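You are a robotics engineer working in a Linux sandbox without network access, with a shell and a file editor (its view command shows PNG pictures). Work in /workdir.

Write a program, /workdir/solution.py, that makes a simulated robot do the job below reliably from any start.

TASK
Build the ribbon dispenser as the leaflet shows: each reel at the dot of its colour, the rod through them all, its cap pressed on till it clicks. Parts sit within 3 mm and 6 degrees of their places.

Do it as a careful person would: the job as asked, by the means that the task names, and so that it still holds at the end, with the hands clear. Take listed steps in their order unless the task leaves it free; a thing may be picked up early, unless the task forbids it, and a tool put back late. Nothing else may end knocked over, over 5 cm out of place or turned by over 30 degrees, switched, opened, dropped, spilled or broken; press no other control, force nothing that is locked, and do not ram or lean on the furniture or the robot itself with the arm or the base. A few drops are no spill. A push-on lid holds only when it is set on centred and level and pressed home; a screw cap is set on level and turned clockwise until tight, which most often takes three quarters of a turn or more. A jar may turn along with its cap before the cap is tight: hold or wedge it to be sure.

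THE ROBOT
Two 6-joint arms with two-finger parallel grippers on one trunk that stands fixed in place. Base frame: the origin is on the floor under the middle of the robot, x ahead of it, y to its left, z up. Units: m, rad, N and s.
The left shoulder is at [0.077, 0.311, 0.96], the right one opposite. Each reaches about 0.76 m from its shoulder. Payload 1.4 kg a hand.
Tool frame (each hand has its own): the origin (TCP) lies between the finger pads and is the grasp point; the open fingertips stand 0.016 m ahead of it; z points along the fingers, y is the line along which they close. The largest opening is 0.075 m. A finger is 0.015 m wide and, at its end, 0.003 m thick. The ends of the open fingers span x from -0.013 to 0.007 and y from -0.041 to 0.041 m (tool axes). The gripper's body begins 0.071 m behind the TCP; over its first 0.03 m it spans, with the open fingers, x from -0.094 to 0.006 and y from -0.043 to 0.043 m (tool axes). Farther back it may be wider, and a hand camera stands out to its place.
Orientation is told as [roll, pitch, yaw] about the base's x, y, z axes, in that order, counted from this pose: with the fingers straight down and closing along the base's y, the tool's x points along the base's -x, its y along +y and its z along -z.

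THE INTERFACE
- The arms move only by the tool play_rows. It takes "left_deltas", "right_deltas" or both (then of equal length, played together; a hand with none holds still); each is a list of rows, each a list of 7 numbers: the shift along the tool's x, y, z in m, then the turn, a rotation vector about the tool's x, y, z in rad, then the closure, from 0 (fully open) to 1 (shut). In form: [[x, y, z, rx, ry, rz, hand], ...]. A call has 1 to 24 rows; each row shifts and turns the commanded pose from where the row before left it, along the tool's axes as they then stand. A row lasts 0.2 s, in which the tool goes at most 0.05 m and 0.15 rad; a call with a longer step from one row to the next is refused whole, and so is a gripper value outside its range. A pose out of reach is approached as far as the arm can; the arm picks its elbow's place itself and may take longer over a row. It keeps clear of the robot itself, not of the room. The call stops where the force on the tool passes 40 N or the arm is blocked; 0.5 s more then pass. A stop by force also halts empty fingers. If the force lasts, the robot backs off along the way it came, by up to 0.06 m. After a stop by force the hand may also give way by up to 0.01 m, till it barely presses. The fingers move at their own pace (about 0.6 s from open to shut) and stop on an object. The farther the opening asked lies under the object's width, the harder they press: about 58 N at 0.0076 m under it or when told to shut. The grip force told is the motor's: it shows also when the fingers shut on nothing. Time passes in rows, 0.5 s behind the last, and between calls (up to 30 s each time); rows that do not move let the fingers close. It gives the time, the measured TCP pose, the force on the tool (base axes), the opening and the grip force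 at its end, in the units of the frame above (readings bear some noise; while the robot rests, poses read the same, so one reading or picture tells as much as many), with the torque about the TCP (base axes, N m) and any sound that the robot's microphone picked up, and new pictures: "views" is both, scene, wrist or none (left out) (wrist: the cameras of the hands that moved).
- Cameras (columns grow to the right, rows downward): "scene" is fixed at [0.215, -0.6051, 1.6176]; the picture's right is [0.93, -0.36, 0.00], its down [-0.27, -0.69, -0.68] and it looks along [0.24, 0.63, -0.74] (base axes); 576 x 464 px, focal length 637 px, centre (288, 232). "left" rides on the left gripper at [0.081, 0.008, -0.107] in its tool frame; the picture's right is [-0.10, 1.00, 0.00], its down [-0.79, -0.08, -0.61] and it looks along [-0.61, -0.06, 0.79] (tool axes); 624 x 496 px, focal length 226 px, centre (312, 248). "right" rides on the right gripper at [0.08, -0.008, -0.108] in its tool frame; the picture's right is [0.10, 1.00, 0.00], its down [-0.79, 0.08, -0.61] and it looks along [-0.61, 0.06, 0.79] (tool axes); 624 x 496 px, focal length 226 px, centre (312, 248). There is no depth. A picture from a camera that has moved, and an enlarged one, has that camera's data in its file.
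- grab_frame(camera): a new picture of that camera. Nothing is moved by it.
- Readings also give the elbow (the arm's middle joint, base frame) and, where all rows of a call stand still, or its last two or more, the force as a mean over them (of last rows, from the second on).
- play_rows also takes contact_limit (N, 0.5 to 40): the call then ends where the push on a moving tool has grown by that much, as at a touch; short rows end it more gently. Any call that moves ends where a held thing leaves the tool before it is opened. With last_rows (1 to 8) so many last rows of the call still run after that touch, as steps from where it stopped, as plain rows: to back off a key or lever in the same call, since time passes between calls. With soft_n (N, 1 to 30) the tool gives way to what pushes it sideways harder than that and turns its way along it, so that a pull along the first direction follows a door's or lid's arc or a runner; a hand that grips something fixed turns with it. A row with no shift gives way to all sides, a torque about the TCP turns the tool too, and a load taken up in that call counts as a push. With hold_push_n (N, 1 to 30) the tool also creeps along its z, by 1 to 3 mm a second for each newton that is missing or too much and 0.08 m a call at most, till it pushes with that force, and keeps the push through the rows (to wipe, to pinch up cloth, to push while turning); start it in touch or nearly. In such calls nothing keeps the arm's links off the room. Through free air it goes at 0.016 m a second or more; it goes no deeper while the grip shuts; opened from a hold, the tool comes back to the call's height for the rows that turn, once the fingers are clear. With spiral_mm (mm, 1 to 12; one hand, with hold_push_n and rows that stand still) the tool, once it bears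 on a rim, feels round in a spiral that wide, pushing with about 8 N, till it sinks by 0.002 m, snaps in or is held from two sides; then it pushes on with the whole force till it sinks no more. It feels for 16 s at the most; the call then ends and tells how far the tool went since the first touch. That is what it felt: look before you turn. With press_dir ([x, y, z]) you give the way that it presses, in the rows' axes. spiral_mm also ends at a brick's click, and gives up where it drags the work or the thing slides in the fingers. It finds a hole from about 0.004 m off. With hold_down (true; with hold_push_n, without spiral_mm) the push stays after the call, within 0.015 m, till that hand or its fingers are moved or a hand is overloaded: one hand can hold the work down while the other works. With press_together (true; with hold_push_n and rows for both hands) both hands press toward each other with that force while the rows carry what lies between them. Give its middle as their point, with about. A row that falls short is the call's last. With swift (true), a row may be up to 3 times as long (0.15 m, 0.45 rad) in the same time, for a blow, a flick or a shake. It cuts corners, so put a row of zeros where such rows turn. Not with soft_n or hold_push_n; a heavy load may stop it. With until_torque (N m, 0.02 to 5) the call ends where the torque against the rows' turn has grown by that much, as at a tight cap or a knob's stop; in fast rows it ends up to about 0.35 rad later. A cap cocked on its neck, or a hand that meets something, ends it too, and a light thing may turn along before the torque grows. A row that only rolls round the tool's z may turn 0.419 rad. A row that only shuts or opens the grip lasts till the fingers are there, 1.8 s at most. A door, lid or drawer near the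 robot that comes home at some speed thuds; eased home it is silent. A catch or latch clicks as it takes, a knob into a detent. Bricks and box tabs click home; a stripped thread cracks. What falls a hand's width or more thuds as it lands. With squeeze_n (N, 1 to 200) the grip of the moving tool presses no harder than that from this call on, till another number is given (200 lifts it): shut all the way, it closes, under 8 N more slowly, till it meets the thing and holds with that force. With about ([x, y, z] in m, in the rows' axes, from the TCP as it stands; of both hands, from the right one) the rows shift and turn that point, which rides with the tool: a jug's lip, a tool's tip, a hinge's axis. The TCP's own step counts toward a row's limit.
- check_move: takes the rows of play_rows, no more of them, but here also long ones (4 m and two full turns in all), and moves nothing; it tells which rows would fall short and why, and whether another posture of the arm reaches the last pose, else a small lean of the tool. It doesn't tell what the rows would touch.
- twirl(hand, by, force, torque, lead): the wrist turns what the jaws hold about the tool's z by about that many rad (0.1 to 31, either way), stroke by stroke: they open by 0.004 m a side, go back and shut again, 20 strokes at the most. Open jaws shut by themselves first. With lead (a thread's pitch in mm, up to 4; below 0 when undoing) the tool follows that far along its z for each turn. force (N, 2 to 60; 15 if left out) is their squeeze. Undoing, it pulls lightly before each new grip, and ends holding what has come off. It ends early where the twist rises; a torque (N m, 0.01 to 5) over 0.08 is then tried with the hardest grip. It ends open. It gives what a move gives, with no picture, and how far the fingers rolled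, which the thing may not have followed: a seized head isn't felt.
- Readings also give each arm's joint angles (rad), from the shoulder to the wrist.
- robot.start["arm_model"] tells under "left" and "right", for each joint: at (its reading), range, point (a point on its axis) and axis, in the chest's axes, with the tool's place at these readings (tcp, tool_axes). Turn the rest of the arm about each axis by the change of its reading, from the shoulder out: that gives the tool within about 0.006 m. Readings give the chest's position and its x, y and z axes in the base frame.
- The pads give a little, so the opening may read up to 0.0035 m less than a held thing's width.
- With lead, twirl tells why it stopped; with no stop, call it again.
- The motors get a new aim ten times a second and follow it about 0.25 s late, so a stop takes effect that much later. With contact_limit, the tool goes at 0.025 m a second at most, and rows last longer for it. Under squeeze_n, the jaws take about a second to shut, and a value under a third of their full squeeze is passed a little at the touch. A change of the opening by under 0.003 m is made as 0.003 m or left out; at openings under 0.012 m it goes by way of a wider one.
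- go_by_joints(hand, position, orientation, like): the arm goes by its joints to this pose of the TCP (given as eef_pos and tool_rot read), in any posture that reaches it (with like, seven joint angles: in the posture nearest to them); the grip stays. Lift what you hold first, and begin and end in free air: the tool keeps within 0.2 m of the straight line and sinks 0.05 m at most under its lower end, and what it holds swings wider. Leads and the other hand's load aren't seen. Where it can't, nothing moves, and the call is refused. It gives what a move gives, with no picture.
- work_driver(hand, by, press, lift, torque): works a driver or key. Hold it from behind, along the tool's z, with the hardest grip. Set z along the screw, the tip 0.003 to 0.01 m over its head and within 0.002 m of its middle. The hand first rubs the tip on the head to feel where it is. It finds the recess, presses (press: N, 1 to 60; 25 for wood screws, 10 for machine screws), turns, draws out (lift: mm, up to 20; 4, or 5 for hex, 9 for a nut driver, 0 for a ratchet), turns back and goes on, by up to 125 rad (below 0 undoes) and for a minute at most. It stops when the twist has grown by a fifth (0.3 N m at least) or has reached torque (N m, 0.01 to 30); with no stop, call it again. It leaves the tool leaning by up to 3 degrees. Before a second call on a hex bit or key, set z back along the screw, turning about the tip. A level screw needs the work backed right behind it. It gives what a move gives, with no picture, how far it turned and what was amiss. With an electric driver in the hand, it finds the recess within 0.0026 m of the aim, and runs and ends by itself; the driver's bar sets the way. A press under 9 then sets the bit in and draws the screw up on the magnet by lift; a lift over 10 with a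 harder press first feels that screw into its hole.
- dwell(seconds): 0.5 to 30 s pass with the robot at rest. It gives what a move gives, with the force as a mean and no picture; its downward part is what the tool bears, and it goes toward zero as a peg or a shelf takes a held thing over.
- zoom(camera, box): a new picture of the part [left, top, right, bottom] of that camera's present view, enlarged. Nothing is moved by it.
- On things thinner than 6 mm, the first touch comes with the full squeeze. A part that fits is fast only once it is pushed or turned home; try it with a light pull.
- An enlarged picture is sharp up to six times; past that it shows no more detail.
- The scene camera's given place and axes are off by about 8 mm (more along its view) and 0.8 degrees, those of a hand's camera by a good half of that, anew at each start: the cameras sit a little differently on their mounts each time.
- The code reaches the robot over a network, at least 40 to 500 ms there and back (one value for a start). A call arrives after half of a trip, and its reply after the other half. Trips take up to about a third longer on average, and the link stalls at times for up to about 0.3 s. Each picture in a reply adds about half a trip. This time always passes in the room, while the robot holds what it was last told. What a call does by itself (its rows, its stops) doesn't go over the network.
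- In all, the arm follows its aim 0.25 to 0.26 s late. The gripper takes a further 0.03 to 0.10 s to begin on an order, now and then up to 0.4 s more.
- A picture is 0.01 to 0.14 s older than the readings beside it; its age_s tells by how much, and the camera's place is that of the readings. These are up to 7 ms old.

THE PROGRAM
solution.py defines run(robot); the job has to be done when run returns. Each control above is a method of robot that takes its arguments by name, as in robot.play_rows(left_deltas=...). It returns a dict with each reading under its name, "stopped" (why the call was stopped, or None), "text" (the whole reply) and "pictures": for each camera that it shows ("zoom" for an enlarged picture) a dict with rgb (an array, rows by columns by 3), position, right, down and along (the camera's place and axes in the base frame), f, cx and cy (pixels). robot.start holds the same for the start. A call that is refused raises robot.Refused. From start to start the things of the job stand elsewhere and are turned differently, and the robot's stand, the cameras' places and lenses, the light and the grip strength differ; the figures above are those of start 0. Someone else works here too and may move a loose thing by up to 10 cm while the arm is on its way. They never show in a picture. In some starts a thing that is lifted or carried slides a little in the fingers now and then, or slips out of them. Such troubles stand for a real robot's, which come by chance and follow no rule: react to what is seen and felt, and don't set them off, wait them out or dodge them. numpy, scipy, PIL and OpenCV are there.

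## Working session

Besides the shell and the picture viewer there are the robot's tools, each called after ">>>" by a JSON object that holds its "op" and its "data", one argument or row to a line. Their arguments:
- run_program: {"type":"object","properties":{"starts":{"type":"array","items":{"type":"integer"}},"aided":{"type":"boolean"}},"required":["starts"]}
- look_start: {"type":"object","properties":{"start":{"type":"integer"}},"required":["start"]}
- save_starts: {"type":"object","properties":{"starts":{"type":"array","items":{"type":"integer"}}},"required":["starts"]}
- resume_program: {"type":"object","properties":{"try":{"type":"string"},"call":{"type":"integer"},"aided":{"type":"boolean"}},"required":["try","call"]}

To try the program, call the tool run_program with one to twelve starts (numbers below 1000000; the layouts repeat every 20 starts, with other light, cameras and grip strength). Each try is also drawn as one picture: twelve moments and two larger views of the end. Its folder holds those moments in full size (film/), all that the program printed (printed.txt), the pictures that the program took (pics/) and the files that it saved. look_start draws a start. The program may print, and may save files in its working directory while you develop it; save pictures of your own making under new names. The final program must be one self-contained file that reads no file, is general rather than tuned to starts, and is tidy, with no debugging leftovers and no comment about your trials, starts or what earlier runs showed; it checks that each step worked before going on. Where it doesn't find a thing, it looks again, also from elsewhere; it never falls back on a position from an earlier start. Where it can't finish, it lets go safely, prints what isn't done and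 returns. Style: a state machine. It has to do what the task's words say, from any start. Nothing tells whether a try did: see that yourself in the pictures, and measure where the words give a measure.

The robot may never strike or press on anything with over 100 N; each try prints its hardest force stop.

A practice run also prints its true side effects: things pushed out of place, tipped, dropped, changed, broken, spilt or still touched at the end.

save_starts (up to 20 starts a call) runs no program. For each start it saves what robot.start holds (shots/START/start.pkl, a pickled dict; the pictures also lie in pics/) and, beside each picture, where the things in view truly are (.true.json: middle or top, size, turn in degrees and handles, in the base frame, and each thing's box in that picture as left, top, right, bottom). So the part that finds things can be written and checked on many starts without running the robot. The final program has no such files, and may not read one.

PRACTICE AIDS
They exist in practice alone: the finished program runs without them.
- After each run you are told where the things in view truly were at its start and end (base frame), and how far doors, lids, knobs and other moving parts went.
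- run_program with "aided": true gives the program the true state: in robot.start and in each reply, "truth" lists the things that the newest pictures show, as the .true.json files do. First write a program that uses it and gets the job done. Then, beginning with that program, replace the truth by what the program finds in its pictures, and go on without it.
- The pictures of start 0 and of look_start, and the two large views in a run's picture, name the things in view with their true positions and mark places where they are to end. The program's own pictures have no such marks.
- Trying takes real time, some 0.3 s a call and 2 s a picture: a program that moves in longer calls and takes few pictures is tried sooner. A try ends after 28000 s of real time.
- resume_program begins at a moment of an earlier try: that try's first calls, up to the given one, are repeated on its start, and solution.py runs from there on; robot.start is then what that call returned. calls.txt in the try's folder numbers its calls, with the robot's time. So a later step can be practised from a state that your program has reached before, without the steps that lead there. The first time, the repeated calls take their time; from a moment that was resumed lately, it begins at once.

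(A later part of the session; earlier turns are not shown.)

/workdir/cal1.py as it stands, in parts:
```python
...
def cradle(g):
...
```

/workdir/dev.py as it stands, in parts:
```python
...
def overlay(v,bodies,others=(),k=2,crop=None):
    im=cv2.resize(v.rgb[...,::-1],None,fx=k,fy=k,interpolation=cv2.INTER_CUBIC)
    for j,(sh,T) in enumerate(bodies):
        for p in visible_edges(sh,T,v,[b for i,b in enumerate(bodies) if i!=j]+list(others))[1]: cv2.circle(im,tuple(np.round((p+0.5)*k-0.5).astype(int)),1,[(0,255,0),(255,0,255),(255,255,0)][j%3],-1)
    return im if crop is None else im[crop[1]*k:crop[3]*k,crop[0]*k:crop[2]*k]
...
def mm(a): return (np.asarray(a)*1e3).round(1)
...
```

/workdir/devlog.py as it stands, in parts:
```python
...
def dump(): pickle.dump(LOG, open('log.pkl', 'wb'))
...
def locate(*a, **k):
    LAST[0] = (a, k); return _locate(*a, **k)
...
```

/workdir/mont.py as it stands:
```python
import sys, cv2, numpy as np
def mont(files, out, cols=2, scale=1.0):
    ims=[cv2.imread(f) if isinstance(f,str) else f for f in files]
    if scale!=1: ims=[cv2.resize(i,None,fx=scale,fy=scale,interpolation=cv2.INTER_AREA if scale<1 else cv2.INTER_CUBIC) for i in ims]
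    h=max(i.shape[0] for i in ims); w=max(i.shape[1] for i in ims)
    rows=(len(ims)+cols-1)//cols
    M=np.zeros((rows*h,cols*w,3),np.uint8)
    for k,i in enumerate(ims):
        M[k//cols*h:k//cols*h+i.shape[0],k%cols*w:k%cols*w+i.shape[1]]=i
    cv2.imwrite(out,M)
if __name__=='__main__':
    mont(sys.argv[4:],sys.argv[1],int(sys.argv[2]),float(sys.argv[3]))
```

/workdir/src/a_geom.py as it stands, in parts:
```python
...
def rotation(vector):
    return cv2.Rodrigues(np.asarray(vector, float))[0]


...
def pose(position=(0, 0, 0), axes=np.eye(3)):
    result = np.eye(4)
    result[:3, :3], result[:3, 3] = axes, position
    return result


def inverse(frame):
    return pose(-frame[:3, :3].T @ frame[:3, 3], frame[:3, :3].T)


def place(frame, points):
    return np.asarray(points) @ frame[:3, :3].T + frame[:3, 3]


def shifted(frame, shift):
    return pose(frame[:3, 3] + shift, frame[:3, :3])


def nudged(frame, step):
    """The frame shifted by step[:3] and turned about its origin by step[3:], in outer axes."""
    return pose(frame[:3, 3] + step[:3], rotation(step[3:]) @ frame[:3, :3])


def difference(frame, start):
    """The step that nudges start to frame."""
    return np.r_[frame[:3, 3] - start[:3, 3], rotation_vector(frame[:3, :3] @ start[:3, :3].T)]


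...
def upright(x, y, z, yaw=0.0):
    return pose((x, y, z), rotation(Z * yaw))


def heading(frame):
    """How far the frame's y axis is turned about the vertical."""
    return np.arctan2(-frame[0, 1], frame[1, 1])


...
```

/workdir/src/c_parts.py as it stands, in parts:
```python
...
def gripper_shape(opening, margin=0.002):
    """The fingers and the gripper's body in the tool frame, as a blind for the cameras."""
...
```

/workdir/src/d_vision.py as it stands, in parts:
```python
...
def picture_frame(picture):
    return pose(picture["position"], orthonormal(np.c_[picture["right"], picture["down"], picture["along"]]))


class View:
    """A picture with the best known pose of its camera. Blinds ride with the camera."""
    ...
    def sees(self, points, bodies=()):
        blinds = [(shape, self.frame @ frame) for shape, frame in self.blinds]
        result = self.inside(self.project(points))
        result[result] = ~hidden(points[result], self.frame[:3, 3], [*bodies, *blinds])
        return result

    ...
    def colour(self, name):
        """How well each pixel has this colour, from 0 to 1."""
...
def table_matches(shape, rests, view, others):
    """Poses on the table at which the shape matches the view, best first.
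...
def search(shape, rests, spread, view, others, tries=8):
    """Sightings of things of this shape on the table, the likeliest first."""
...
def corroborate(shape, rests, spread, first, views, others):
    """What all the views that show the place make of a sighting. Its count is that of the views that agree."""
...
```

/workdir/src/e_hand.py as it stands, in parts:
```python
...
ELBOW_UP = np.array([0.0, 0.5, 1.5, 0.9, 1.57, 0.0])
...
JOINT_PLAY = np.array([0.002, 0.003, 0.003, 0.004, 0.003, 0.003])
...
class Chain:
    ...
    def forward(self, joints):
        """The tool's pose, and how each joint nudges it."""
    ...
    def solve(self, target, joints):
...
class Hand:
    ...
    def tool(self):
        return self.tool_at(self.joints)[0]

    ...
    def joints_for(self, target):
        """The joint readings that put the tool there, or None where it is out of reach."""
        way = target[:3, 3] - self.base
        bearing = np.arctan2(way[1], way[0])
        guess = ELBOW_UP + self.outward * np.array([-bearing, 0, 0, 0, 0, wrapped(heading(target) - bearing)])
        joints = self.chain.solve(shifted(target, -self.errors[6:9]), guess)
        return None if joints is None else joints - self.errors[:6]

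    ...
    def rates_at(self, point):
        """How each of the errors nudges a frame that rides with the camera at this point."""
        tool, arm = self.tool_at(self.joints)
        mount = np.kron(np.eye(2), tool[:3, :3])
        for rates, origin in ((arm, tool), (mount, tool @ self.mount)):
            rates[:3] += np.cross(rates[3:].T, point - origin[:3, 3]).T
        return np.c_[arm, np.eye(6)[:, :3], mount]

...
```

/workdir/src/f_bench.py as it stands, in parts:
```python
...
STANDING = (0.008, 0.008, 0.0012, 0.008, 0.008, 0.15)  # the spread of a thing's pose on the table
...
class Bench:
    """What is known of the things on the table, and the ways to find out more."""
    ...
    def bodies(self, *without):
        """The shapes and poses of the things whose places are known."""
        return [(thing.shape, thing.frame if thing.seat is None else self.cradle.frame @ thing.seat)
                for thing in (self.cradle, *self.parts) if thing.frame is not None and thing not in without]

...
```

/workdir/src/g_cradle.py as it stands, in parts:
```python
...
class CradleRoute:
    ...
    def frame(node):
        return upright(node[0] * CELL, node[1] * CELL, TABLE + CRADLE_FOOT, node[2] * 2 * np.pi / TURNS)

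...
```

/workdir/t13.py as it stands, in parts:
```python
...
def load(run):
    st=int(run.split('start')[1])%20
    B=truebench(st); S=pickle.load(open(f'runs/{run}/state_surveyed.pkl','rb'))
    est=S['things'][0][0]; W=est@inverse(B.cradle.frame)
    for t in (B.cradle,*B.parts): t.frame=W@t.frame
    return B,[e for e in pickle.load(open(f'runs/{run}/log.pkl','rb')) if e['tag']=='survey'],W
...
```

View /workdir/v/a.png

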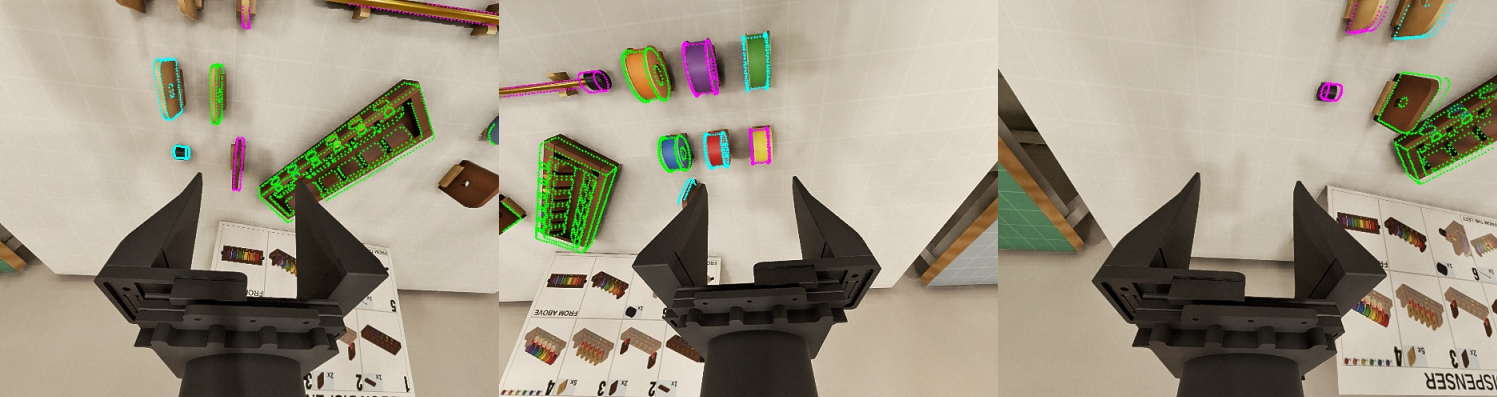

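```bash
cd /workdir && cat > rp.py <<'EOF'
from dev import *
import json, os
def bench_of(path):
    d=pickle.load(open(path,'rb'))
    class R: start=d['start']
    B=Bench(R)
    for t,(f,s) in zip((B.cradle,*B.parts),d['things']): t.frame,t.seat=f,s
    for h,v in zip(B.hands,d['hands']): h.__dict__.update(v)
    return B
def view_of(B,png,side=None,opening=None):
    p=json.load(open(png[:-4]+'.json')); p['rgb']=cv2.imread(png)[...,::-1].copy()
    side=side or png[:-4].split('_')[-1]; h=getattr(B,side)
    reading=picture_frame(p)@inverse(h.told_mount)
    e=h.errors; h.errors=np.zeros(15); h.joints=h.joints_for(reading); h.errors=e
    return View(p,h.tool@h.mount,None if p['f']<300 else h.white,[(gripper_shape(opening or h.opening),inverse(h.mount))])
EOF
cat > t20.py <<'EOF'
from rp import *
run=sys.argv[1]; B=bench_of(f'runs/{run}/state_setback.pkl')
fs=sorted(glob.glob(f'runs/{run}/pics/*_left.png')+glob.glob(f'runs/{run}/pics/*_right.png'))
fs=fs[-19:-2]; print([os.path.basename(f) for f in fs])
V=[view_of(B,f) for f in fs]
x0,y0=B.rod.frame[:2,3]; y0-=.005
P=[(0,.005),(.095,.252),(0,.19),(.095,.314),(0,.314),(.095,.19),(0,.252),(.185,.19),(.185,-.19),(0,-.19),(0,-.245),(0,-.3),(.095,-.22),(.095,-.275),(.185,-.28)]
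for t,(dx,dy) in zip(B.parts,P): t.frame=shifted(t.rests[0],(x0+dx,y0+dy,0))
ims=[]
for t in B.parts[7:]:
    out=[]
    for k,v in enumerate(V):
        o=B.bodies(t)
        if v.sees(place(t.frame,t.shape.inside),o).mean()>0.7:
            s=locate(t.shape,t.frame,STANDING,[v],o,0.01); d=mm(difference(s.frame,t.frame))
            out.append(f"{k}:{s.score:.2f}({d[0]:.0f},{d[1]:.0f},{d[2]:.0f})")
    print(f'{t.name:12s}',' '.join(out))
for k,v in enumerate(V):
    s=locate(B.cradle.shape,B.cradle.frame,[.01]*3+[.04]*3,[v],B.bodies(B.cradle),0.02); print(k,mm(v.frame[:3,3]),round(s.score,2),s.count,mm(difference(s.frame,B.cradle.frame)))
    cv2.imwrite(f'v/s{k:02d}.png',overlay(v,B.bodies(),k=1)[:330])
EOF
python3 t20.py 028_start2; python3 mont.py v/a.png 3 1 v/s04.png v/s05.png v/s06.png v/s07.png v/s08.png v/s09.png
```

```text
['049_left.png', '052_left.png', '054_left.png', '056_left.png', '060_right.png', '063_right.png', '065_right.png', '067_right.png', '070_right.png', '072_right.png', '074_left.png', '077_left.png', '080_left.png', '082_left.png', '084_left.png', '088_right.png', '090_right.png']
end board    1:0.85(-2,3,-0) 2:0.95(-0,0,-1) 3:0.81(1,0,-1) 4:0.83(-2,-3,-1) 7:0.82(-4,-7,-0) 8:0.82(-2,-9,-2) 10:0.91(-3,0,-0) 12:0.79(1,1,-1) 13:0.93(3,1,-1) 14:0.81(1,-3,-1)
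end board    0:0.89(0,2,-1) 1:0.83(-5,11,-2) 2:0.84(-4,7,-0) 3:0.85(-1,1,-1) 4:0.79(-2,-0,-0) 6:0.83(-3,-4,-0) 7:0.94(-1,-2,-1) 8:0.77(-2,-4,-1) 9:0.91(-5,-8,-2) 10:0.92(-4,7,-1) 13:0.79(2,1,0) 15:0.90(2,-1,-0) 16:0.92(-1,-5,-3)
divider      0:0.92(1,1,-0) 4:0.90(1,-1,-1) 5:0.85(-1,-6,-1) 8:0.84(1,-4,-1) 9:0.89(-2,-5,-2) 10:0.89(-1,5,-1) 14:0.88(1,-3,-1)
divider      0:0.99(1,0,-0) 4:0.77(1,-1,-1) 5:0.80(-0,-5,-1) 8:0.85(0,-3,-0) 9:0.92(-2,-5,-3) 14:0.88(1,-4,0)
divider      4:0.80(2,-1,-1) 5:0.88(0,-4,-0) 8:0.87(0,-3,-1) 9:0.85(-2,-5,-2) 14:0.83(0,-5,0)
divider      0:0.84(2,1,-1) 3:0.88(-1,1,-1) 4:0.85(1,-1,-0) 6:0.88(-2,-3,-1) 7:0.87(0,-2,-0) 8:0.88(-0,-4,-0) 9:0.95(-3,-6,-2) 10:0.80(-2,6,-1) 14:0.93(2,-4,-1)
divider      0:0.82(2,0,-1) 4:0.85(1,-0,-0) 5:0.84(-1,-5,-0) 6:0.92(-2,-2,-0) 7:0.89(0,-2,-1) 8:0.96(-0,-3,-0) 9:0.83(-3,-6,-2) 14:0.84(2,-5,-0)
cap          0:0.90(0,2,0) 1:0.89(-6,14,-1) 3:0.90(-2,3,0) 5:0.89(-3,-5,-0) 6:0.89(-3,-2,0) 7:0.87(-0,-1,0) 8:0.89(-2,-3,-0) 10:0.91(-4,8,-0) 13:0.84(2,2,0) 15:0.92(3,-1,1) 16:0.93(-1,-5,-0)
0 [ 205.8  139.2 1014.6] 0.89 380 [-1.2  1.2 -2.2  1.   7.9  3. ]
1 [ 204.8  301.4 1015.8] 0.92 665 [-3.2  3.2 -5.4  7.  13.8 -2.6]
2 [ 313.8  269.1 1014.2] 0.9 787 [-3.6  0.1 -4.8  5.1  8.3 -3.1]
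3 [ 314.1  148.8 1014.7] 0.93 643 [-2.7  0.5 -2.8  1.5  7.2 -4.2]
4 [ 204.3  -99.8 1017.4] 0.95 597 [-2.1  0.8 -3.1  2.3  3.1  6.1]
5 [ 205.5 -262.5 1016.6] 0.94 562 [-2.8 -2.5 -6.  -3.5  8.8  1.4]
6 [ 314.1 -240.4 1016.1] 0.91 731 [-5.6 -0.2 -4.9 -1.4 11.4  5.8]
7 [ 314.3 -110.9 1016.1] 0.92 797 [-3.7 -0.7 -3.3 -2.   5.6  5.7]
8 [ 185.7 -200.7 1015.8] 0.95 389 [-1.9 -1.7 -4.4 -0.6  7.6  2.5]
9 [ 257.1 -331.1 1013.8] 0.95 624 [-5.1 -2.6 -7.1 -5.  13.6  1.5]
10 [ 182.8  240.1 1018.4] 0.91 376 [-1.4  0.5 -5.4  4.8  5.6 -2.2]
11 [ 254.9  380.2 1013.8] 0.86 769 [-3.7  2.5 -8.7 10.2 12.6  1.8]
12 [ 400.6  360.2 1012.4] 0.91 399 [-3.5 -0.  -6.  17.8 -3.6 -2.7]
13 [ 389.7   99.1 1000.6] 0.91 506 [-0.6  1.4 -0.9  2.6  4.7 -1.5]
14 [ 185.4   19.6 1012.7] 0.95 748 [-1.8 -1.9 -0.6 -8.4  6.6 -4.3]
15 [ 404.   -70.1 1007.3] 0.89 650 [-1.2 -0.  -1.8 -3.9  6.7  4.9]
16 [ 411.  -319.2 1019.7] 0.9 351 [-4.2 -2.4 -4.8 -3.5  8.5  0.7]
```

View /workdir/v/a.png

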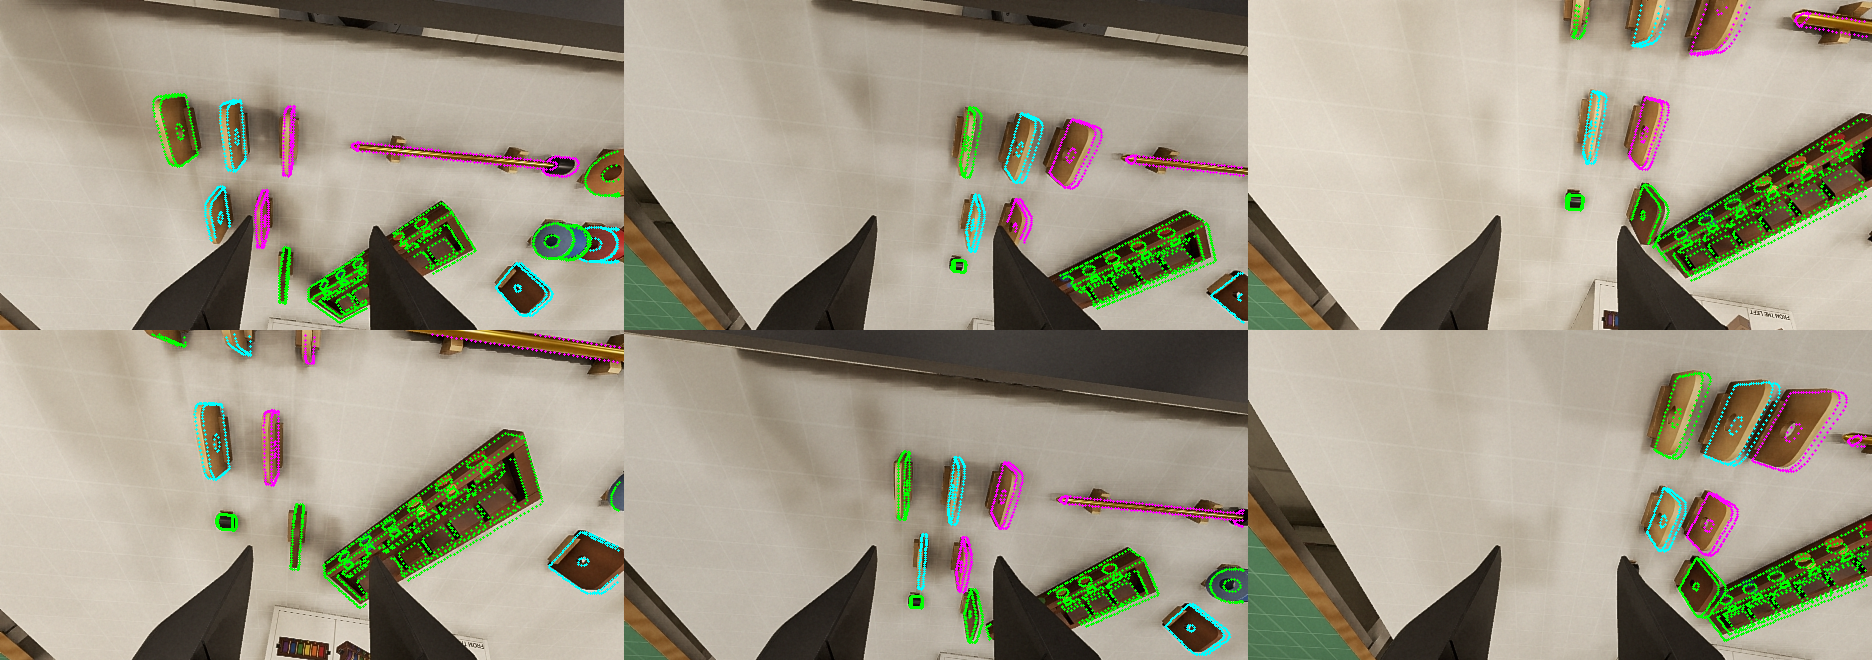

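```bash
cd /workdir && cat > t21.py <<'EOF'
from rp import *
run=sys.argv[1]; B=bench_of(f'runs/{run}/state_setback.pkl')
fs=sorted(glob.glob(f'runs/{run}/pics/*_left.png')+glob.glob(f'runs/{run}/pics/*_right.png'))
fs=fs[-19:-2]
V=[view_of(B,f) for f in fs]
t=B.dividers[0]; sh=t.shape; others=B.bodies()
print([ (t.name,mm(t.frame[:3,3])) for t in B.dividers if t.frame is not None])
for k in (4,5,8,9):
    v=V[k]; M=table_matches(sh,t.rests,v,others)
    print(k,len(M),[(mm(m[:2,3]).round().tolist(),round(np.degrees(heading(m)))) for m in M[:12]])
    for s in search(sh,t.rests,STANDING,v,others,8):
        c=corroborate(sh,t.rests,STANDING,s,V,others)
        print('   ',round(s.score,2),mm(s.frame[:3,3]),round(np.degrees(heading(s.frame))),'->',round(c.score,2),c.count)
    cv2.imwrite(f'v/s{k:02d}.png',np.hstack([(v.colour('tan')*255).astype(np.uint8)[:330],(v.colour('brown')*255).astype(np.uint8)[:330]]))
EOF
python3 t21.py 028_start2; python3 mont.py v/a.png 1 1 v/s04.png v/s08.png v/s09.png
```

```text
[('divider', array([ 355.3, -202.7,  768.7])), ('divider', array([ 354.9, -146.3,  768.7])), ('divider', array([ 260.9, -117. ,  768.7]))]
4 144 [([261.0, -226.0], 0), ([261.0, -172.0], 0), ([354.0, -199.0], 0), ([348.0, -196.0], 0), ([261.0, -223.0], 15), ([174.0, -160.0], 90), ([261.0, -220.0], 165), ([261.0, -163.0], 165), ([174.0, -148.0], 90), ([258.0, -169.0], 15), ([255.0, 62.0], 90), ([351.0, -199.0], 15)]
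    0.81 [ 261.4 -226.6  767.8] 0 -> 0.84 5
    0.76 [ 261.2 -171.9  767.9] 0 -> 0.71 5
    0.85 [ 355.7 -200.9  768.5] 0 -> 0.0 0
    0.8 [ 261.3 -226.6  767.8] -180 -> 0.84 5
5 126 [([258.0, -124.0], 0), ([261.0, -175.0], 0), ([261.0, -229.0], 0), ([348.0, -208.0], 0), ([351.0, -208.0], 0), ([258.0, -127.0], 15), ([258.0, -121.0], 165), ([345.0, -151.0], 15), ([258.0, -178.0], 165), ([255.0, -16.0], 105), ([348.0, -157.0], 0), ([261.0, -133.0], 30)]
    0.89 [ 259.  -121.6  768.1] 0 -> 0.87 3
    0.8 [ 259.5 -175.5  767.7] 0 -> 0.71 5
    0.88 [ 259.9 -230.   768.4] 0 -> 0.85 5
    0.85 [ 353.5 -205.5  768.6] 0 -> 0.83 2
    0.9 [ 353.3 -151.1  768.7] 0 -> 0.89 3
    0.68 [ 259.  -175.2  769. ] 177 -> 0.71 5
8 125 [([171.0, 2.0], 90), ([171.0, -7.0], 90), ([171.0, -268.0], 90), ([261.0, -229.0], 0), ([258.0, -121.0], 0), ([171.0, -157.0], 90), ([171.0, -238.0], 90), ([171.0, -52.0], 90), ([171.0, -304.0], 90), ([171.0, 53.0], 90), ([171.0, -142.0], 90), ([348.0, -151.0], 0)]
    0.87 [ 260.2 -228.7  768.1] 0 -> 0.85 5
    0.81 [ 260.4 -119.2  767.6] 0 -> 0.9 1
    0.65 [ 172.4 -158.   768.9] 90 -> 0.53 2
    0.65 [ 172.7 -233.7  768.9] 90 -> 0.5 1
9 166 [([351.0, -157.0], 0), ([348.0, -157.0], 0), ([258.0, -121.0], 0), ([258.0, -178.0], 0), ([258.0, -232.0], 0), ([351.0, -208.0], 0), ([351.0, -157.0], 165), ([348.0, -211.0], 0), ([258.0, -121.0], 15), ([258.0, -121.0], 165), ([258.0, -181.0], 165), ([348.0, -154.0], 165)]
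    0.94 [ 352.  -151.9  767. ] 0 -> 0.89 3
    0.89 [ 257.9 -121.   766.9] 1 -> 0.86 3
    0.92 [ 258.  -175.4  765.8] 0 -> 0.71 5
    0.84 [ 258.1 -230.3  766.7] 0 -> 0.85 5
    0.8 [ 352.  -206.5  767.2] 0 -> 0.88 4
    0.94 [ 352. -152.  767.] -180 -> 0.89 3
    0.8 [ 351.9 -206.6  767.3] -180 -> 0.88 4
```

View /workdir/v/a.png

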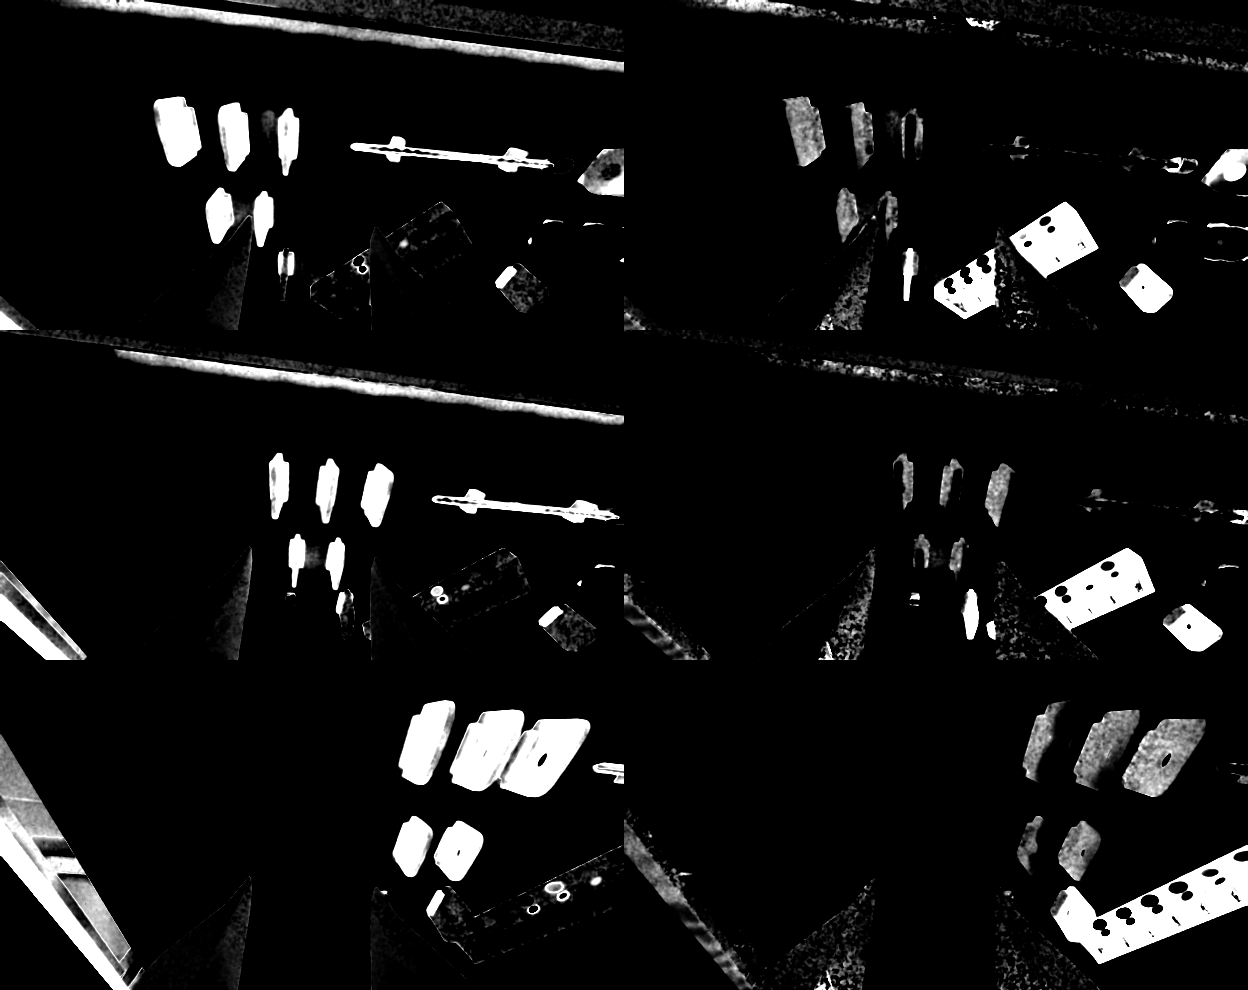

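```bash
cd /workdir && cat > t22.py <<'EOF'
# collect cradle sightings of all whole pictures before the cradle is moved
from rp import *
out={}
for run in ['028_start0','028_start2','028_start4','028_start6']:
    B=bench_of(f'runs/{run}/state_setback.pkl')
    fs=sorted(glob.glob(f'runs/{run}/pics/*_left.png')+glob.glob(f'runs/{run}/pics/*_right.png'))[2:-2]
    D=[]
    for f in fs:
        v=view_of(B,f); side=f[:-4].split('_')[-1]; h=getattr(B,side)
        s=locate(B.cradle.shape,B.cradle.frame,[.02]*3+[.06]*3,[v],B.bodies(B.cradle),0.02)
        print(run,os.path.basename(f),round(s.score,2),s.count,mm(difference(s.frame,B.cradle.frame)))
        if s.score>0.75: D.append(dict(side=side,joints=h.joints.copy(),rel=inverse(v.frame)@s.frame,weight=s.weight,name=os.path.basename(f)))
    out[run]=D
pickle.dump(out,open('cal028.pkl','wb'))
EOF
python3 t22.py | awk 'NR<=34'
```

```text
028_start0 005_right.png 0.85 734 [-0.3  0.7 -2.2  0.3 -4.6  3.1]
028_start0 008_right.png 0.84 764 [ 1.4 -1.6 -0.8  0.4 -2.1 -1.6]
028_start0 011_right.png 0.84 686 [ 0.5  0.9  1.9  0.3 -4.2 -1.7]
028_start0 014_right.png 0.84 616 [-1.1 -0.2 -1.2  0.4  4.1  1.4]
028_start0 016_right.png 0.83 753 [-0.1  1.3  0.9  1.8 -1.7  1.2]
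028_start0 019_right.png 0.86 784 [-0.7  1.1 -0.9  3.7  4.1  2.9]
028_start0 022_right.png 0.83 670 [-0.4  0.6  0.3 -0.6  0.1  0.8]
028_start0 024_right.png 0.81 757 [ 1.5 -1.6  0.7  1.9 -2.4 -3.7]
028_start0 028_left.png 0.92 722 [-3.2  2.7 -1.   2.1 -3.8 -2.4]
028_start0 032_left.png 0.88 763 [ 1.8  2.   0.8 -0.5 -0.   3.8]
028_start0 034_left.png 0.86 703 [-1.8 -0.8  1.6 -1.2 -3.5 -2.6]
028_start0 038_left.png 0.9 702 [ 0.1  0.1 -0.  -0.5  9.7 -1.3]
028_start0 040_left.png 0.88 759 [-1.6 -0.6  0.  -2.4 -2.2 -1. ]
028_start0 043_left.png 0.9 791 [-0.4  1.2 -0.2 -1.1  6.3 -1. ]
028_start0 046_left.png 0.87 706 [ 0.1 -1.6  1.5 -0.3 -0.4 -2.1]
028_start0 048_left.png 0.87 766 [ 2.6  0.7  1.2 -0.9 -0.4  4.2]
028_start0 051_left.png 0.95 441 [-1.5  3.  -1.2 -4.2  2.  -3.4]
028_start0 053_left.png 0.92 453 [-1.3  3.4 -2.9  3.3  6.5 -1.3]
028_start0 056_left.png 0.9 753 [ 3.6 -0.1  3.8  2.8 -8.4 -4.1]
028_start0 058_left.png 0.92 699 [ 0.4  0.1  0.7  4.1  1.9 -3.2]
028_start0 062_right.png 0.81 448 [-2.2  1.2 -3.1  3.4 -1.4  5.2]
028_start0 065_right.png 0.74 456 [-0.4  3.1 -4.6  4.7  4.3  2.4]
028_start0 067_right.png 0.88 779 [-2.7  2.2 -3.2  0.6  5.8  5.5]
028_start0 070_right.png 0.84 748 [-1.   0.5 -1.6 -0.5  0.2  2.3]
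028_start0 073_right.png 0.87 167 [ 0.9  1.4 -5.  10.6  1.4  5.1]
028_start0 075_right.png 0.86 751 [-3.2  1.8 -3.8  2.9 11.9  2.2]
028_start0 077_left.png 0.95 171 [-3.   1.9 -3.1  4.5  1.2 -1.9]
028_start0 080_left.png 0.9 639 [-2.9  4.1 -4.6  6.  10.8  0.1]
028_start0 082_left.png 0.87 320 [ 0.  -0.6 -1.6  2.2  3.5 -1.5]
028_start0 085_left.png 0.88 754 [ 1.1 -0.9  1.2  2.2  2.  -1.2]
028_start0 087_left.png 0.9 498 [-3.2  0.5 -0.3  0.4 -1.5 -3.1]
028_start0 091_right.png 0.8 732 [-0.4  0.8 -0.4  1.   4.8  0.4]
028_start0 093_right.png 0.84 351 [-1.6  0.6 -1.9  1.1  5.7  0.6]
028_start2 005_right.png 0.89 869 [-0.6 -0.6 -1.1  1.2  0.4  2.5]
```

```bash
cd /workdir && cat > t23.py <<'EOF'
from rp import *
from scipy.optimize import least_squares
DD=pickle.load(open('cal028.pkl','rb'))
S0=[0.05, 0.02, 0.025, 0.06, 0.04, 0.05, 0.025, 0.025, 0.006,0.005, 0.005, 0.005, 0.007, 0.007, 0.007]
def cam(h,q,e,extra):
    q=q+e[:6]
    if 'grav' in extra:
        T,J=h.chain.forward(q); lever=J[2]  # dz/dq: torque for a load at the tool
        q=q-np.r_[0,e[15],e[16],e[17],0,0]*lever
    if 'gain' in extra: q=q+e[18:24]*(q-ELBOW_UP)
    T=shifted(h.chain.forward(q)[0],e[6:9])
    if 'tilt' in extra:
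        b=h.base; R=rotation(np.r_[e[24:26],0]); T=pose(b-R@b,R)@T
    return T@nudged(h.told_mount,e[9:15])
S=np.array(S0+[0.05,0.05,0.2]+[0.01]*6+[0.01]*2)
for run,D in DD.items():
    B=bench_of(f'runs/{run}/state_setback.pkl')
    for extra in ([],['grav'],['gain'],['tilt'],['grav','tilt'],['grav','gain','tilt']):
        def parts(p):
            C=upright(p[0],p[1],B.cradle.frame[2,3],p[2]); E={'left':p[3:29]*S,'right':p[29:]*S}; R=[];raw=[]
            for d in D:
                h=getattr(B,d['side']); seen=cam(h,d['joints'],E[d['side']],extra)@d['rel']; r=difference(seen,C)
                h.joints=d['joints']; J=h.rates_at(seen[:3,3])[:,:6]
                N=J*JOINT_PLAY**2@J.T+4*np.linalg.inv(d['weight'])
                R.append(np.linalg.solve(np.linalg.cholesky(N),r)); raw.append(r)
            for s in E: R.append((E[s][9:12]-getattr(B,s).errors[9:12])/0.001)
            return np.concatenate(R),np.array(raw)
        f=lambda p: np.r_[parts(p)[0],p[3:]]
        p0=np.r_[B.cradle.frame[:2,3],heading(B.cradle.frame),np.r_[B.left.errors,np.zeros(11)]/S,np.r_[B.right.errors,np.zeros(11)]/S]
        r=least_squares(f,p0,max_nfev=4,x_scale=np.r_[.01,.01,.01,np.ones(52)])
        raw=parts(r.x)[1]; print(run,extra,len(D),'cost',round(2*r.cost),'rms',mm(np.sqrt((raw**2).mean(0))))
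        if len(extra)==1:
            sl={'grav':slice(15,18),'gain':slice(18,24),'tilt':slice(24,26)}[extra[0]]
            print('      ',mm((r.x[3:29]*S)[sl]),mm((r.x[29:]*S)[sl]))
EOF
time python3 t23.py
```

```text
028_start0 [] 32 cost 86 rms [1.6 1.2 1.5 3.1 4.5 2.4]
028_start0 ['grav'] 32 cost 79 rms [1.5 1.2 1.2 3.2 4.7 2.4]
       [ 20.6 -32.3  56.4] [25.   4.8  5.2]
028_start0 ['gain'] 32 cost 76 rms [1.4 1.1 1.2 3.1 4.6 2.3]
       [-3.5 -1.1 -8.9 -1.  -2.4 -0.6] [ 1.9  7.6 -0.6 -3.3 -3.4  0. ]
028_start0 ['tilt'] 32 cost 81 rms [1.6 1.2 1.3 2.6 3.9 2.1]
       [ 4.3 -3.5] [-6.3 -0.2]
028_start0 ['grav', 'tilt'] 32 cost 76 rms [1.4 1.2 1.1 2.9 4.3 2.1]
028_start0 ['grav', 'gain', 'tilt'] 32 cost 70 rms [1.3 1.1 1.  2.7 4.4 2.1]
028_start2 [] 33 cost 104 rms [1.2 1.3 1.3 6.  6.2 3. ]
028_start2 ['grav'] 33 cost 91 rms [1.1 1.2 1.2 5.4 5.8 2.8]
       [26.5 16.3 10.5] [ 36.6  31.6 -16.5]
028_start2 ['gain'] 33 cost 95 rms [1.1 1.2 1.3 5.8 6.  3. ]
       [-0.1  7.4  1.4 -2.4 -1.7  0.6] [-3.1  5.1 -1.8  1.7 -1.4  0. ]
028_start2 ['tilt'] 33 cost 69 rms [1.  1.1 0.7 2.9 3.8 2.4]
       [  0.5 -18.6] [ -9.5 -12.4]
028_start2 ['grav', 'tilt'] 33 cost 64 rms [0.9 1.  0.6 2.9 3.5 2.4]
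028_start2 ['grav', 'gain', 'tilt'] 33 cost 61 rms [0.9 1.  0.6 2.6 3.6 2.4]
028_start4 [] 33 cost 91 rms [1.2 1.3 1.5 5.1 8.1 2.9]
028_start4 ['grav'] 33 cost 80 rms [1.1 1.2 1.3 4.3 8.  2.7]
       [18.2 14.1 24.5] [39.3 -4.7 46.9]
028_start4 ['gain'] 33 cost 82 rms [1.1 1.1 1.4 4.6 7.7 2.8]
       [-1.7  6.3  2.7 -4.1 -2.9 -0.5] [-1.9  5.9 -4.1 -4.6 -0.9 -0.9]
028_start4 ['tilt'] 33 cost 60 rms [1.  1.1 0.8 3.4 4.9 2.5]
       [  1.  -15.2] [ -8.  -14.9]
028_start4 ['grav', 'tilt'] 33 cost 55 rms [1.  1.  0.8 3.3 5.4 2.4]
028_start4 ['grav', 'gain', 'tilt'] 33 cost 51 rms [0.9 0.9 0.7 3.1 4.9 2.2]
028_start6 [] 33 cost 59 rms [1.2 1.  1.1 3.5 6.  3.5]
028_start6 ['grav'] 33 cost 51 rms [1.2 0.9 0.8 3.1 6.5 3.4]
       [31.4 12.6  4.4] [16.1  5.3 16.9]
028_start6 ['gain'] 33 cost 52 rms [1.2 0.9 0.9 3.3 6.2 3.4]
       [-1.3  8.6  0.1 -3.3 -2.2  1. ] [-3.3  5.3  1.1 -2.3 -1.5 -0.5]
028_start6 ['tilt'] 33 cost 48 rms [1.1 0.9 0.9 2.8 5.7 3.4]
       [ 6.6 -8.7] [ 0. -4.]
028_start6 ['grav', 'tilt'] 33 cost 44 rms [1.1 0.9 0.5 3.  6.2 3.3]
028_start6 ['grav', 'gain', 'tilt'] 33 cost 42 rms [1.1 0.9 0.5 2.9 6.  3.3]
real	1m21.822s
user	1m29.303s
sys	0m0.064s
```

```bash
cd /workdir && tail -22 runs/028_start1/notes.txt | cut -c1-250; tail -12 runs/028_start1/calls.txt; ls runs/028_start1/*.pkl; ls runs/028_start1/pics | tail -12; for f in $(ls runs/028_start1/pics/*.json | tail -5); do echo $f; cat $f; echo; done
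```

```text
[407]    lower [ 0.9 -0.3 -1.8] [  6. -10.   1.] [-2.8 -2.7  1.3]
[411] close view right 0.81 438 [ 0.3 -0.5  0.8 -0.3 -1.  -1.1]
[411]    offset divider 0.94 102 [-0.1  0.4 -0.7 -9.   4.2  0.8]
[411] ===== fit_dividers 693
[411] ===== fit_reels 693
[411] STATE fit_reels
[417] inspect orange reel 0.94 178 [ 3.8 -1.6 -2.8 -1.3 -0.6 -5.6]
[423] taken [-1.5  0.6  1.1  2.1 -0.7 -2.5] [-0.   0.1 -0.3 -0.2  2.   2. ] 0.0236
[428] close view left 0.87 453 [-1.9  0.9 -0.2 -5.8  3.5 -2.3]
[429]    hover [ 1.  -0.4 53.6 -2.4 -2.9 -4.4]
[430]    low [-1.2  1.  40.9  2.4  0.3 -2.1] 41.3 [ 1.4 -0.8  0.3]
[431]    low [-2.   0.8 28.1  2.2  5.3 -0.3] 30.8 [-5.   1.9  0.3]
[432]    low [-1.9  1.3 16.1  6.   8.4  2. ] 20.3 [ 2.7 -1.5  1.4]
[433]    low [-2.3  0.9 10.5  4.1  5.3 -0.1] 9.8 [ 4.1 -3.6  4. ]
[436] close view left 0.87 415 [-0.3  0.3  0.4 -2.5 -0.7  1.1]
[436]    offset orange reel 0.92 184 [ 1.4 -0.8 -2.2  3.3 -0.8  2.2]
[436] ===== fit_reels 724
[440] inspect purple reel 0.84 178 [ 5.4 -0.1 -2.7 -1.4  0.4  1.1]
[443] taken [-0.2 -0.3 -0.8  0.7 -3.1  0.7] [-1.2  0.1 -1.7  0.1 -1.   0. ] 0.0236
[447] close view left 0.05 474 [  2.7  12.4  -3.4   3.5  -1.3 -12.6]
[447] SETBACK the cradle is not where it was
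[447] STATE setback
439 657.6 s play_rows
440 657.7 s zoom
441 659.1 s play_rows
442 660.6 s play_rows
443 662.2 s play_rows
444 663.6 s play_rows
445 665.4 s play_rows
446 668.9 s play_rows
447 669.0 s zoom
448 669.7 s grab_frame
449 669.8 s grab_frame
450 670.0 s grab_frame
runs/028_start1/keep0447_close.pkl
runs/028_start1/state_find_parts.pkl
runs/028_start1/state_fit_boards.pkl
runs/028_start1/state_fit_dividers.pkl
runs/028_start1/state_fit_reels.pkl
runs/028_start1/state_setback.pkl
runs/028_start1/state_turn_cradle.pkl
479_zoom.json
479_zoom.png
483_zoom.json
483_zoom.png
491_zoom.json
491_zoom.png
492_scene.json
492_scene.png
493_left.json
493_left.png
494_right.json
494_right.png
runs/028_start1/pics/483_zoom.json
{"position": [0.235, 0.3114, 0.8873], "right": [0.0812, 0.9966, 0.0165], "down": [0.5623, -0.0595, 0.8247], "along": [0.8229, -0.0577, -0.5652], "f": 670.0, "cx": 325.5, "cy": 446.0, "age_s": 0.03}
runs/028_start1/pics/491_zoom.json
{"position": [0.3348, -0.052, 0.9572], "right": [0.1047, 0.9912, 0.0818], "down": [0.5546, -0.1264, 0.8224], "along": [0.8255, -0.0407, -0.563], "f": 497.9, "cx": 169.0, "cy": 487.6, "age_s": 0.05}
runs/028_start1/pics/492_scene.json
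{"position": [-0.1906, -0.7933, 2.0892], "right": [0.8326, -0.5538, 0.0], "down": [-0.4266, -0.6413, -0.6377], "along": [0.3532, 0.531, -0.7702], "f": 637.4, "cx": 288.0, "cy": 232.0, "age_s": 0.125}
runs/028_start1/pics/493_left.json
{"position": [0.3359, -0.0531, 0.9473], "right": [0.1057, 0.9903, 0.0902], "down": [0.5626, -0.1344, 0.8157], "along": [0.82, -0.0354, -0.5713], "f": 226.3, "cx": 312.0, "cy": 248.0, "age_s": 0.031}
runs/028_start1/pics/494_right.json
{"position": [0.2035, -0.3849, 1.0451], "right": [-0.0867, 0.996, 0.0227], "down": [0.7725, 0.0529, 0.6328], "along": [0.6291, 0.0725, -0.774], "f": 226.3, "cx": 312.0, "cy": 248.0, "age_s": 0.042}
```

```bash
cd /workdir && cat > t24.py <<'EOF'
from rp import *
run='028_start1'; B=bench_of(f'runs/{run}/state_setback.pkl')
ims=[]
for f in ('493_left','494_right'):
    v=view_of(B,f'runs/{run}/pics/{f}.png')
    s=locate(B.cradle.shape,B.cradle.frame,[.02]*3+[.04]*3,[v],B.bodies(B.cradle),0.04); print(f,'cradle',round(s.score,2),s.count,mm(difference(s.frame,B.cradle.frame)))
    for t in B.parts:
        if t.frame is not None and t.seat is None:
            s=locate(t.shape,t.frame,STANDING,[v],B.bodies(t),0.02); print('    ',t.name,round(s.score,2),s.count,mm(difference(s.frame,t.frame)))
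    ims.append(overlay(v,B.bodies(),k=2,crop=(62,0,562,360)))
cv2.imwrite('v/a.png',np.hstack(ims))
EOF
python3 t24.py
```

```text
493_left cradle 0.76 593 [-10.7   9.1  -8.3  25.   27.7   0.3]
     rod 0.0 0 [0. 0. 0. 0. 0. 0.]
     red reel 0.0 0 [0. 0. 0. 0. 0. 0.]
     yellow reel 0.0 0 [0. 0. 0. 0. 0. 0.]
     green reel 0.0 0 [0. 0. 0. 0. 0. 0.]
     blue reel 0.0 0 [0. 0. 0. 0. 0. 0.]
     cap 0.88 168 [-21.2  18.1  -1.3   2.    0.4 -14.5]
494_right cradle 0.8 501 [-3.5  2.5 -7.3  5.8  4.4  4.4]
     rod 0.7 114 [ -4.   -4.1  -0.1  -0.1   0.1 -11.8]
     red reel 0.0 0 [0. 0. 0. 0. 0. 0.]
     yellow reel 0.0 0 [0. 0. 0. 0. 0. 0.]
     green reel 0.0 0 [0. 0. 0. 0. 0. 0.]
     blue reel 0.0 0 [0. 0. 0. 0. 0. 0.]
     cap 0.0 0 [0. 0. 0. 0. 0. 0.]
```

View /workdir/v/a.png

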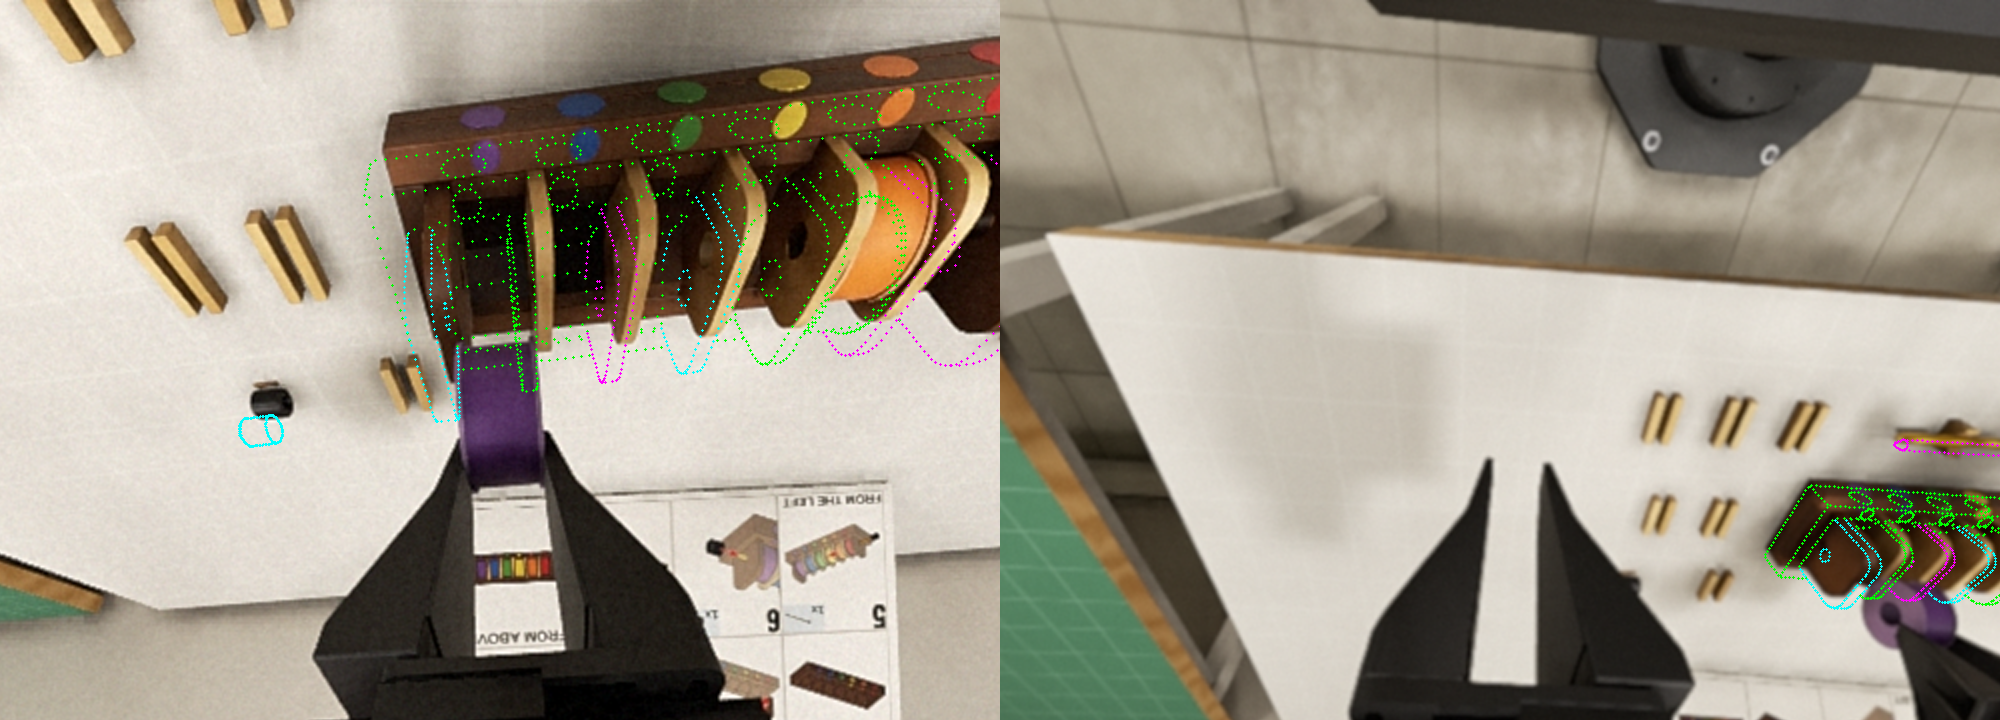

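```bash
cd /workdir && cat > t25.py <<'EOF'
from rp import *
run='028_start1'; B=bench_of(f'runs/{run}/state_setback.pkl'); h=B.left
print('joints',h.joints,'errors',mm(h.errors)); print(h.chain.limits.T); print('cmd',h.chain.solve(h.command,h.joints), 'friction',h.friction)
for f in ('483_zoom','491_zoom','493_left'):
    v=view_of(B,f'runs/{run}/pics/{f}.png','left'); print(f,np.round(h.joints,3).tolist(),mm(h.tool[:3,3]))
print(mm(B.cradle.frame[:3,3]))
for r in ('028_start7','028_start0','028_start2','028_start4'):
    B=bench_of(sorted(glob.glob(f'runs/{r}/state_*.pkl'))[-1]); print(r,mm(B.left.errors[:6]),mm(B.right.errors[:6]))
EOF
python3 t25.py; grep -n "close view left" runs/028_start7/notes.txt | tail -22 | cut -c1-150
```

```text
joints [0.77 1.18 0.39 1.38 1.82 0.73] errors [-25.7   7.4 -23.5 -60.3   9.3 -12.5 -24.1   7.8  -0.3  -1.2  -1.8  -1.4  -6.5  -3.4   1.5]
[[-2.58 -1.54  0.03 -1.54  0.03 -2.06]
 [ 3.02  2.06  3.05  1.54  3.11  2.06]]
cmd [0.78 1.19 0.34 1.39 1.83 0.73] friction [0.   0.01 0.01 0.01 0.01 0.01]
483_zoom [-0.023, 0.172, 2.373, 0.286, 1.555, -0.008] [342.6 322.8 814.2]
491_zoom [0.774, 1.176, 0.389, 1.378, 1.825, 0.727] [443.6 -49.4 882.9]
493_left [0.774, 1.207, 0.371, 1.378, 1.825, 0.727] [443.9 -49.8 871.6]
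[451.6  31.1 743.2]
028_start7 [-23.9   0.4  -2.5  22.2  53.4  22.3] [39.8 -4.5  3.4 12.2 23.8 35.7]
028_start0 [ 11.9  10.2 -29.4 114.7  -1.3 -88.3] [-21.8   4.9  -2.2   9.6 -64.9 -10. ]
028_start2 [ 24.7  -4.8   2.5 -21.9  73.8 -18.6] [-4.9  1.8 -4.4 78.9 -8.3 -3.6]
028_start4 [-37.8  -2.   -0.3  11.2  -1.1 -39.7] [ 31.9   9.  -24.6 -51.2   8.4  35.3]
135:[234] close view left 0.94 526 [-0.5  1.3 -1.  -3.4  1.2 -1.1]
141:[244] close view left 0.93 531 [-1.2  1.4 -0.8 -4.2  0.8 -1. ]
147:[251] close view left 0.94 537 [-1.1  1.  -1.1 -4.1  2.2  0.2]
153:[258] close view left 0.95 533 [-0.9  0.6 -1.2 -3.6  1.7 -1.9]
159:[268] close view left 0.93 534 [-0.7  0.6 -1.1 -4.   0.9 -2.3]
171:[294] close view left 0.93 540 [-1.9  0.4 -3.3 -2.2  2.7 -2.5]
183:[318] close view left 0.93 498 [-2.3  1.  -3.6  0.9  1.5 -0.8]
196:[344] close view left 0.89 442 [-1.9 -1.4 -2.7 -7.8  8.6 -4.2]
202:[352] close view left 0.89 421 [ 0.4 -0.1  1.1  0.5 -2.1  0.9]
207:[364] close view left 0.74 587 [  7.6  -7.4   7.4 -18.1 -20.    3.1]
211:[375] close view left 0.77 452 [-6.   7.  -6.4 12.2 17.3 -1.4]
217:[389] close view left 0.84 400 [ 0.5  0.9 -0.1  2.2  0.5  3.8]
222:[402] close view left 0.88 435 [-1.5 -1.8 -0.7  0.3  4.9 -5.2]
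228:[416] close view left 0.9 422 [-1.   0.4 -0.3  1.3 -0.4 -0.3]
233:[429] close view left 0.9 387 [ 2.6  1.1  0.6  0.8 -1.5  5.2]
239:[443] close view left 0.87 351 [-0.6  0.3 -0.1  0.3 -0.  -1.2]
244:[454] close view left 0.91 443 [-2.3  0.6 -2.2  4.5  1.8 -2.9]
250:[462] close view left 0.92 389 [ 0.4 -0.8  1.3 -2.5 -1.7 -1.2]
255:[474] close view left 0.85 378 [ 0.2 -1.4  1.3 -2.1 -0.8  0.5]
261:[482] close view left 0.9 368 [-0.5  0.2 -0.   1.1  0.1 -0.6]
301:[552] close view left 0.86 212 [-0.2 -0.1 -3.4  1.1  2.1 -1.2]
305:[558] close view left 0.88 196 [ 1.   2.5 -1.1  2.1  0.7  5.9]
```

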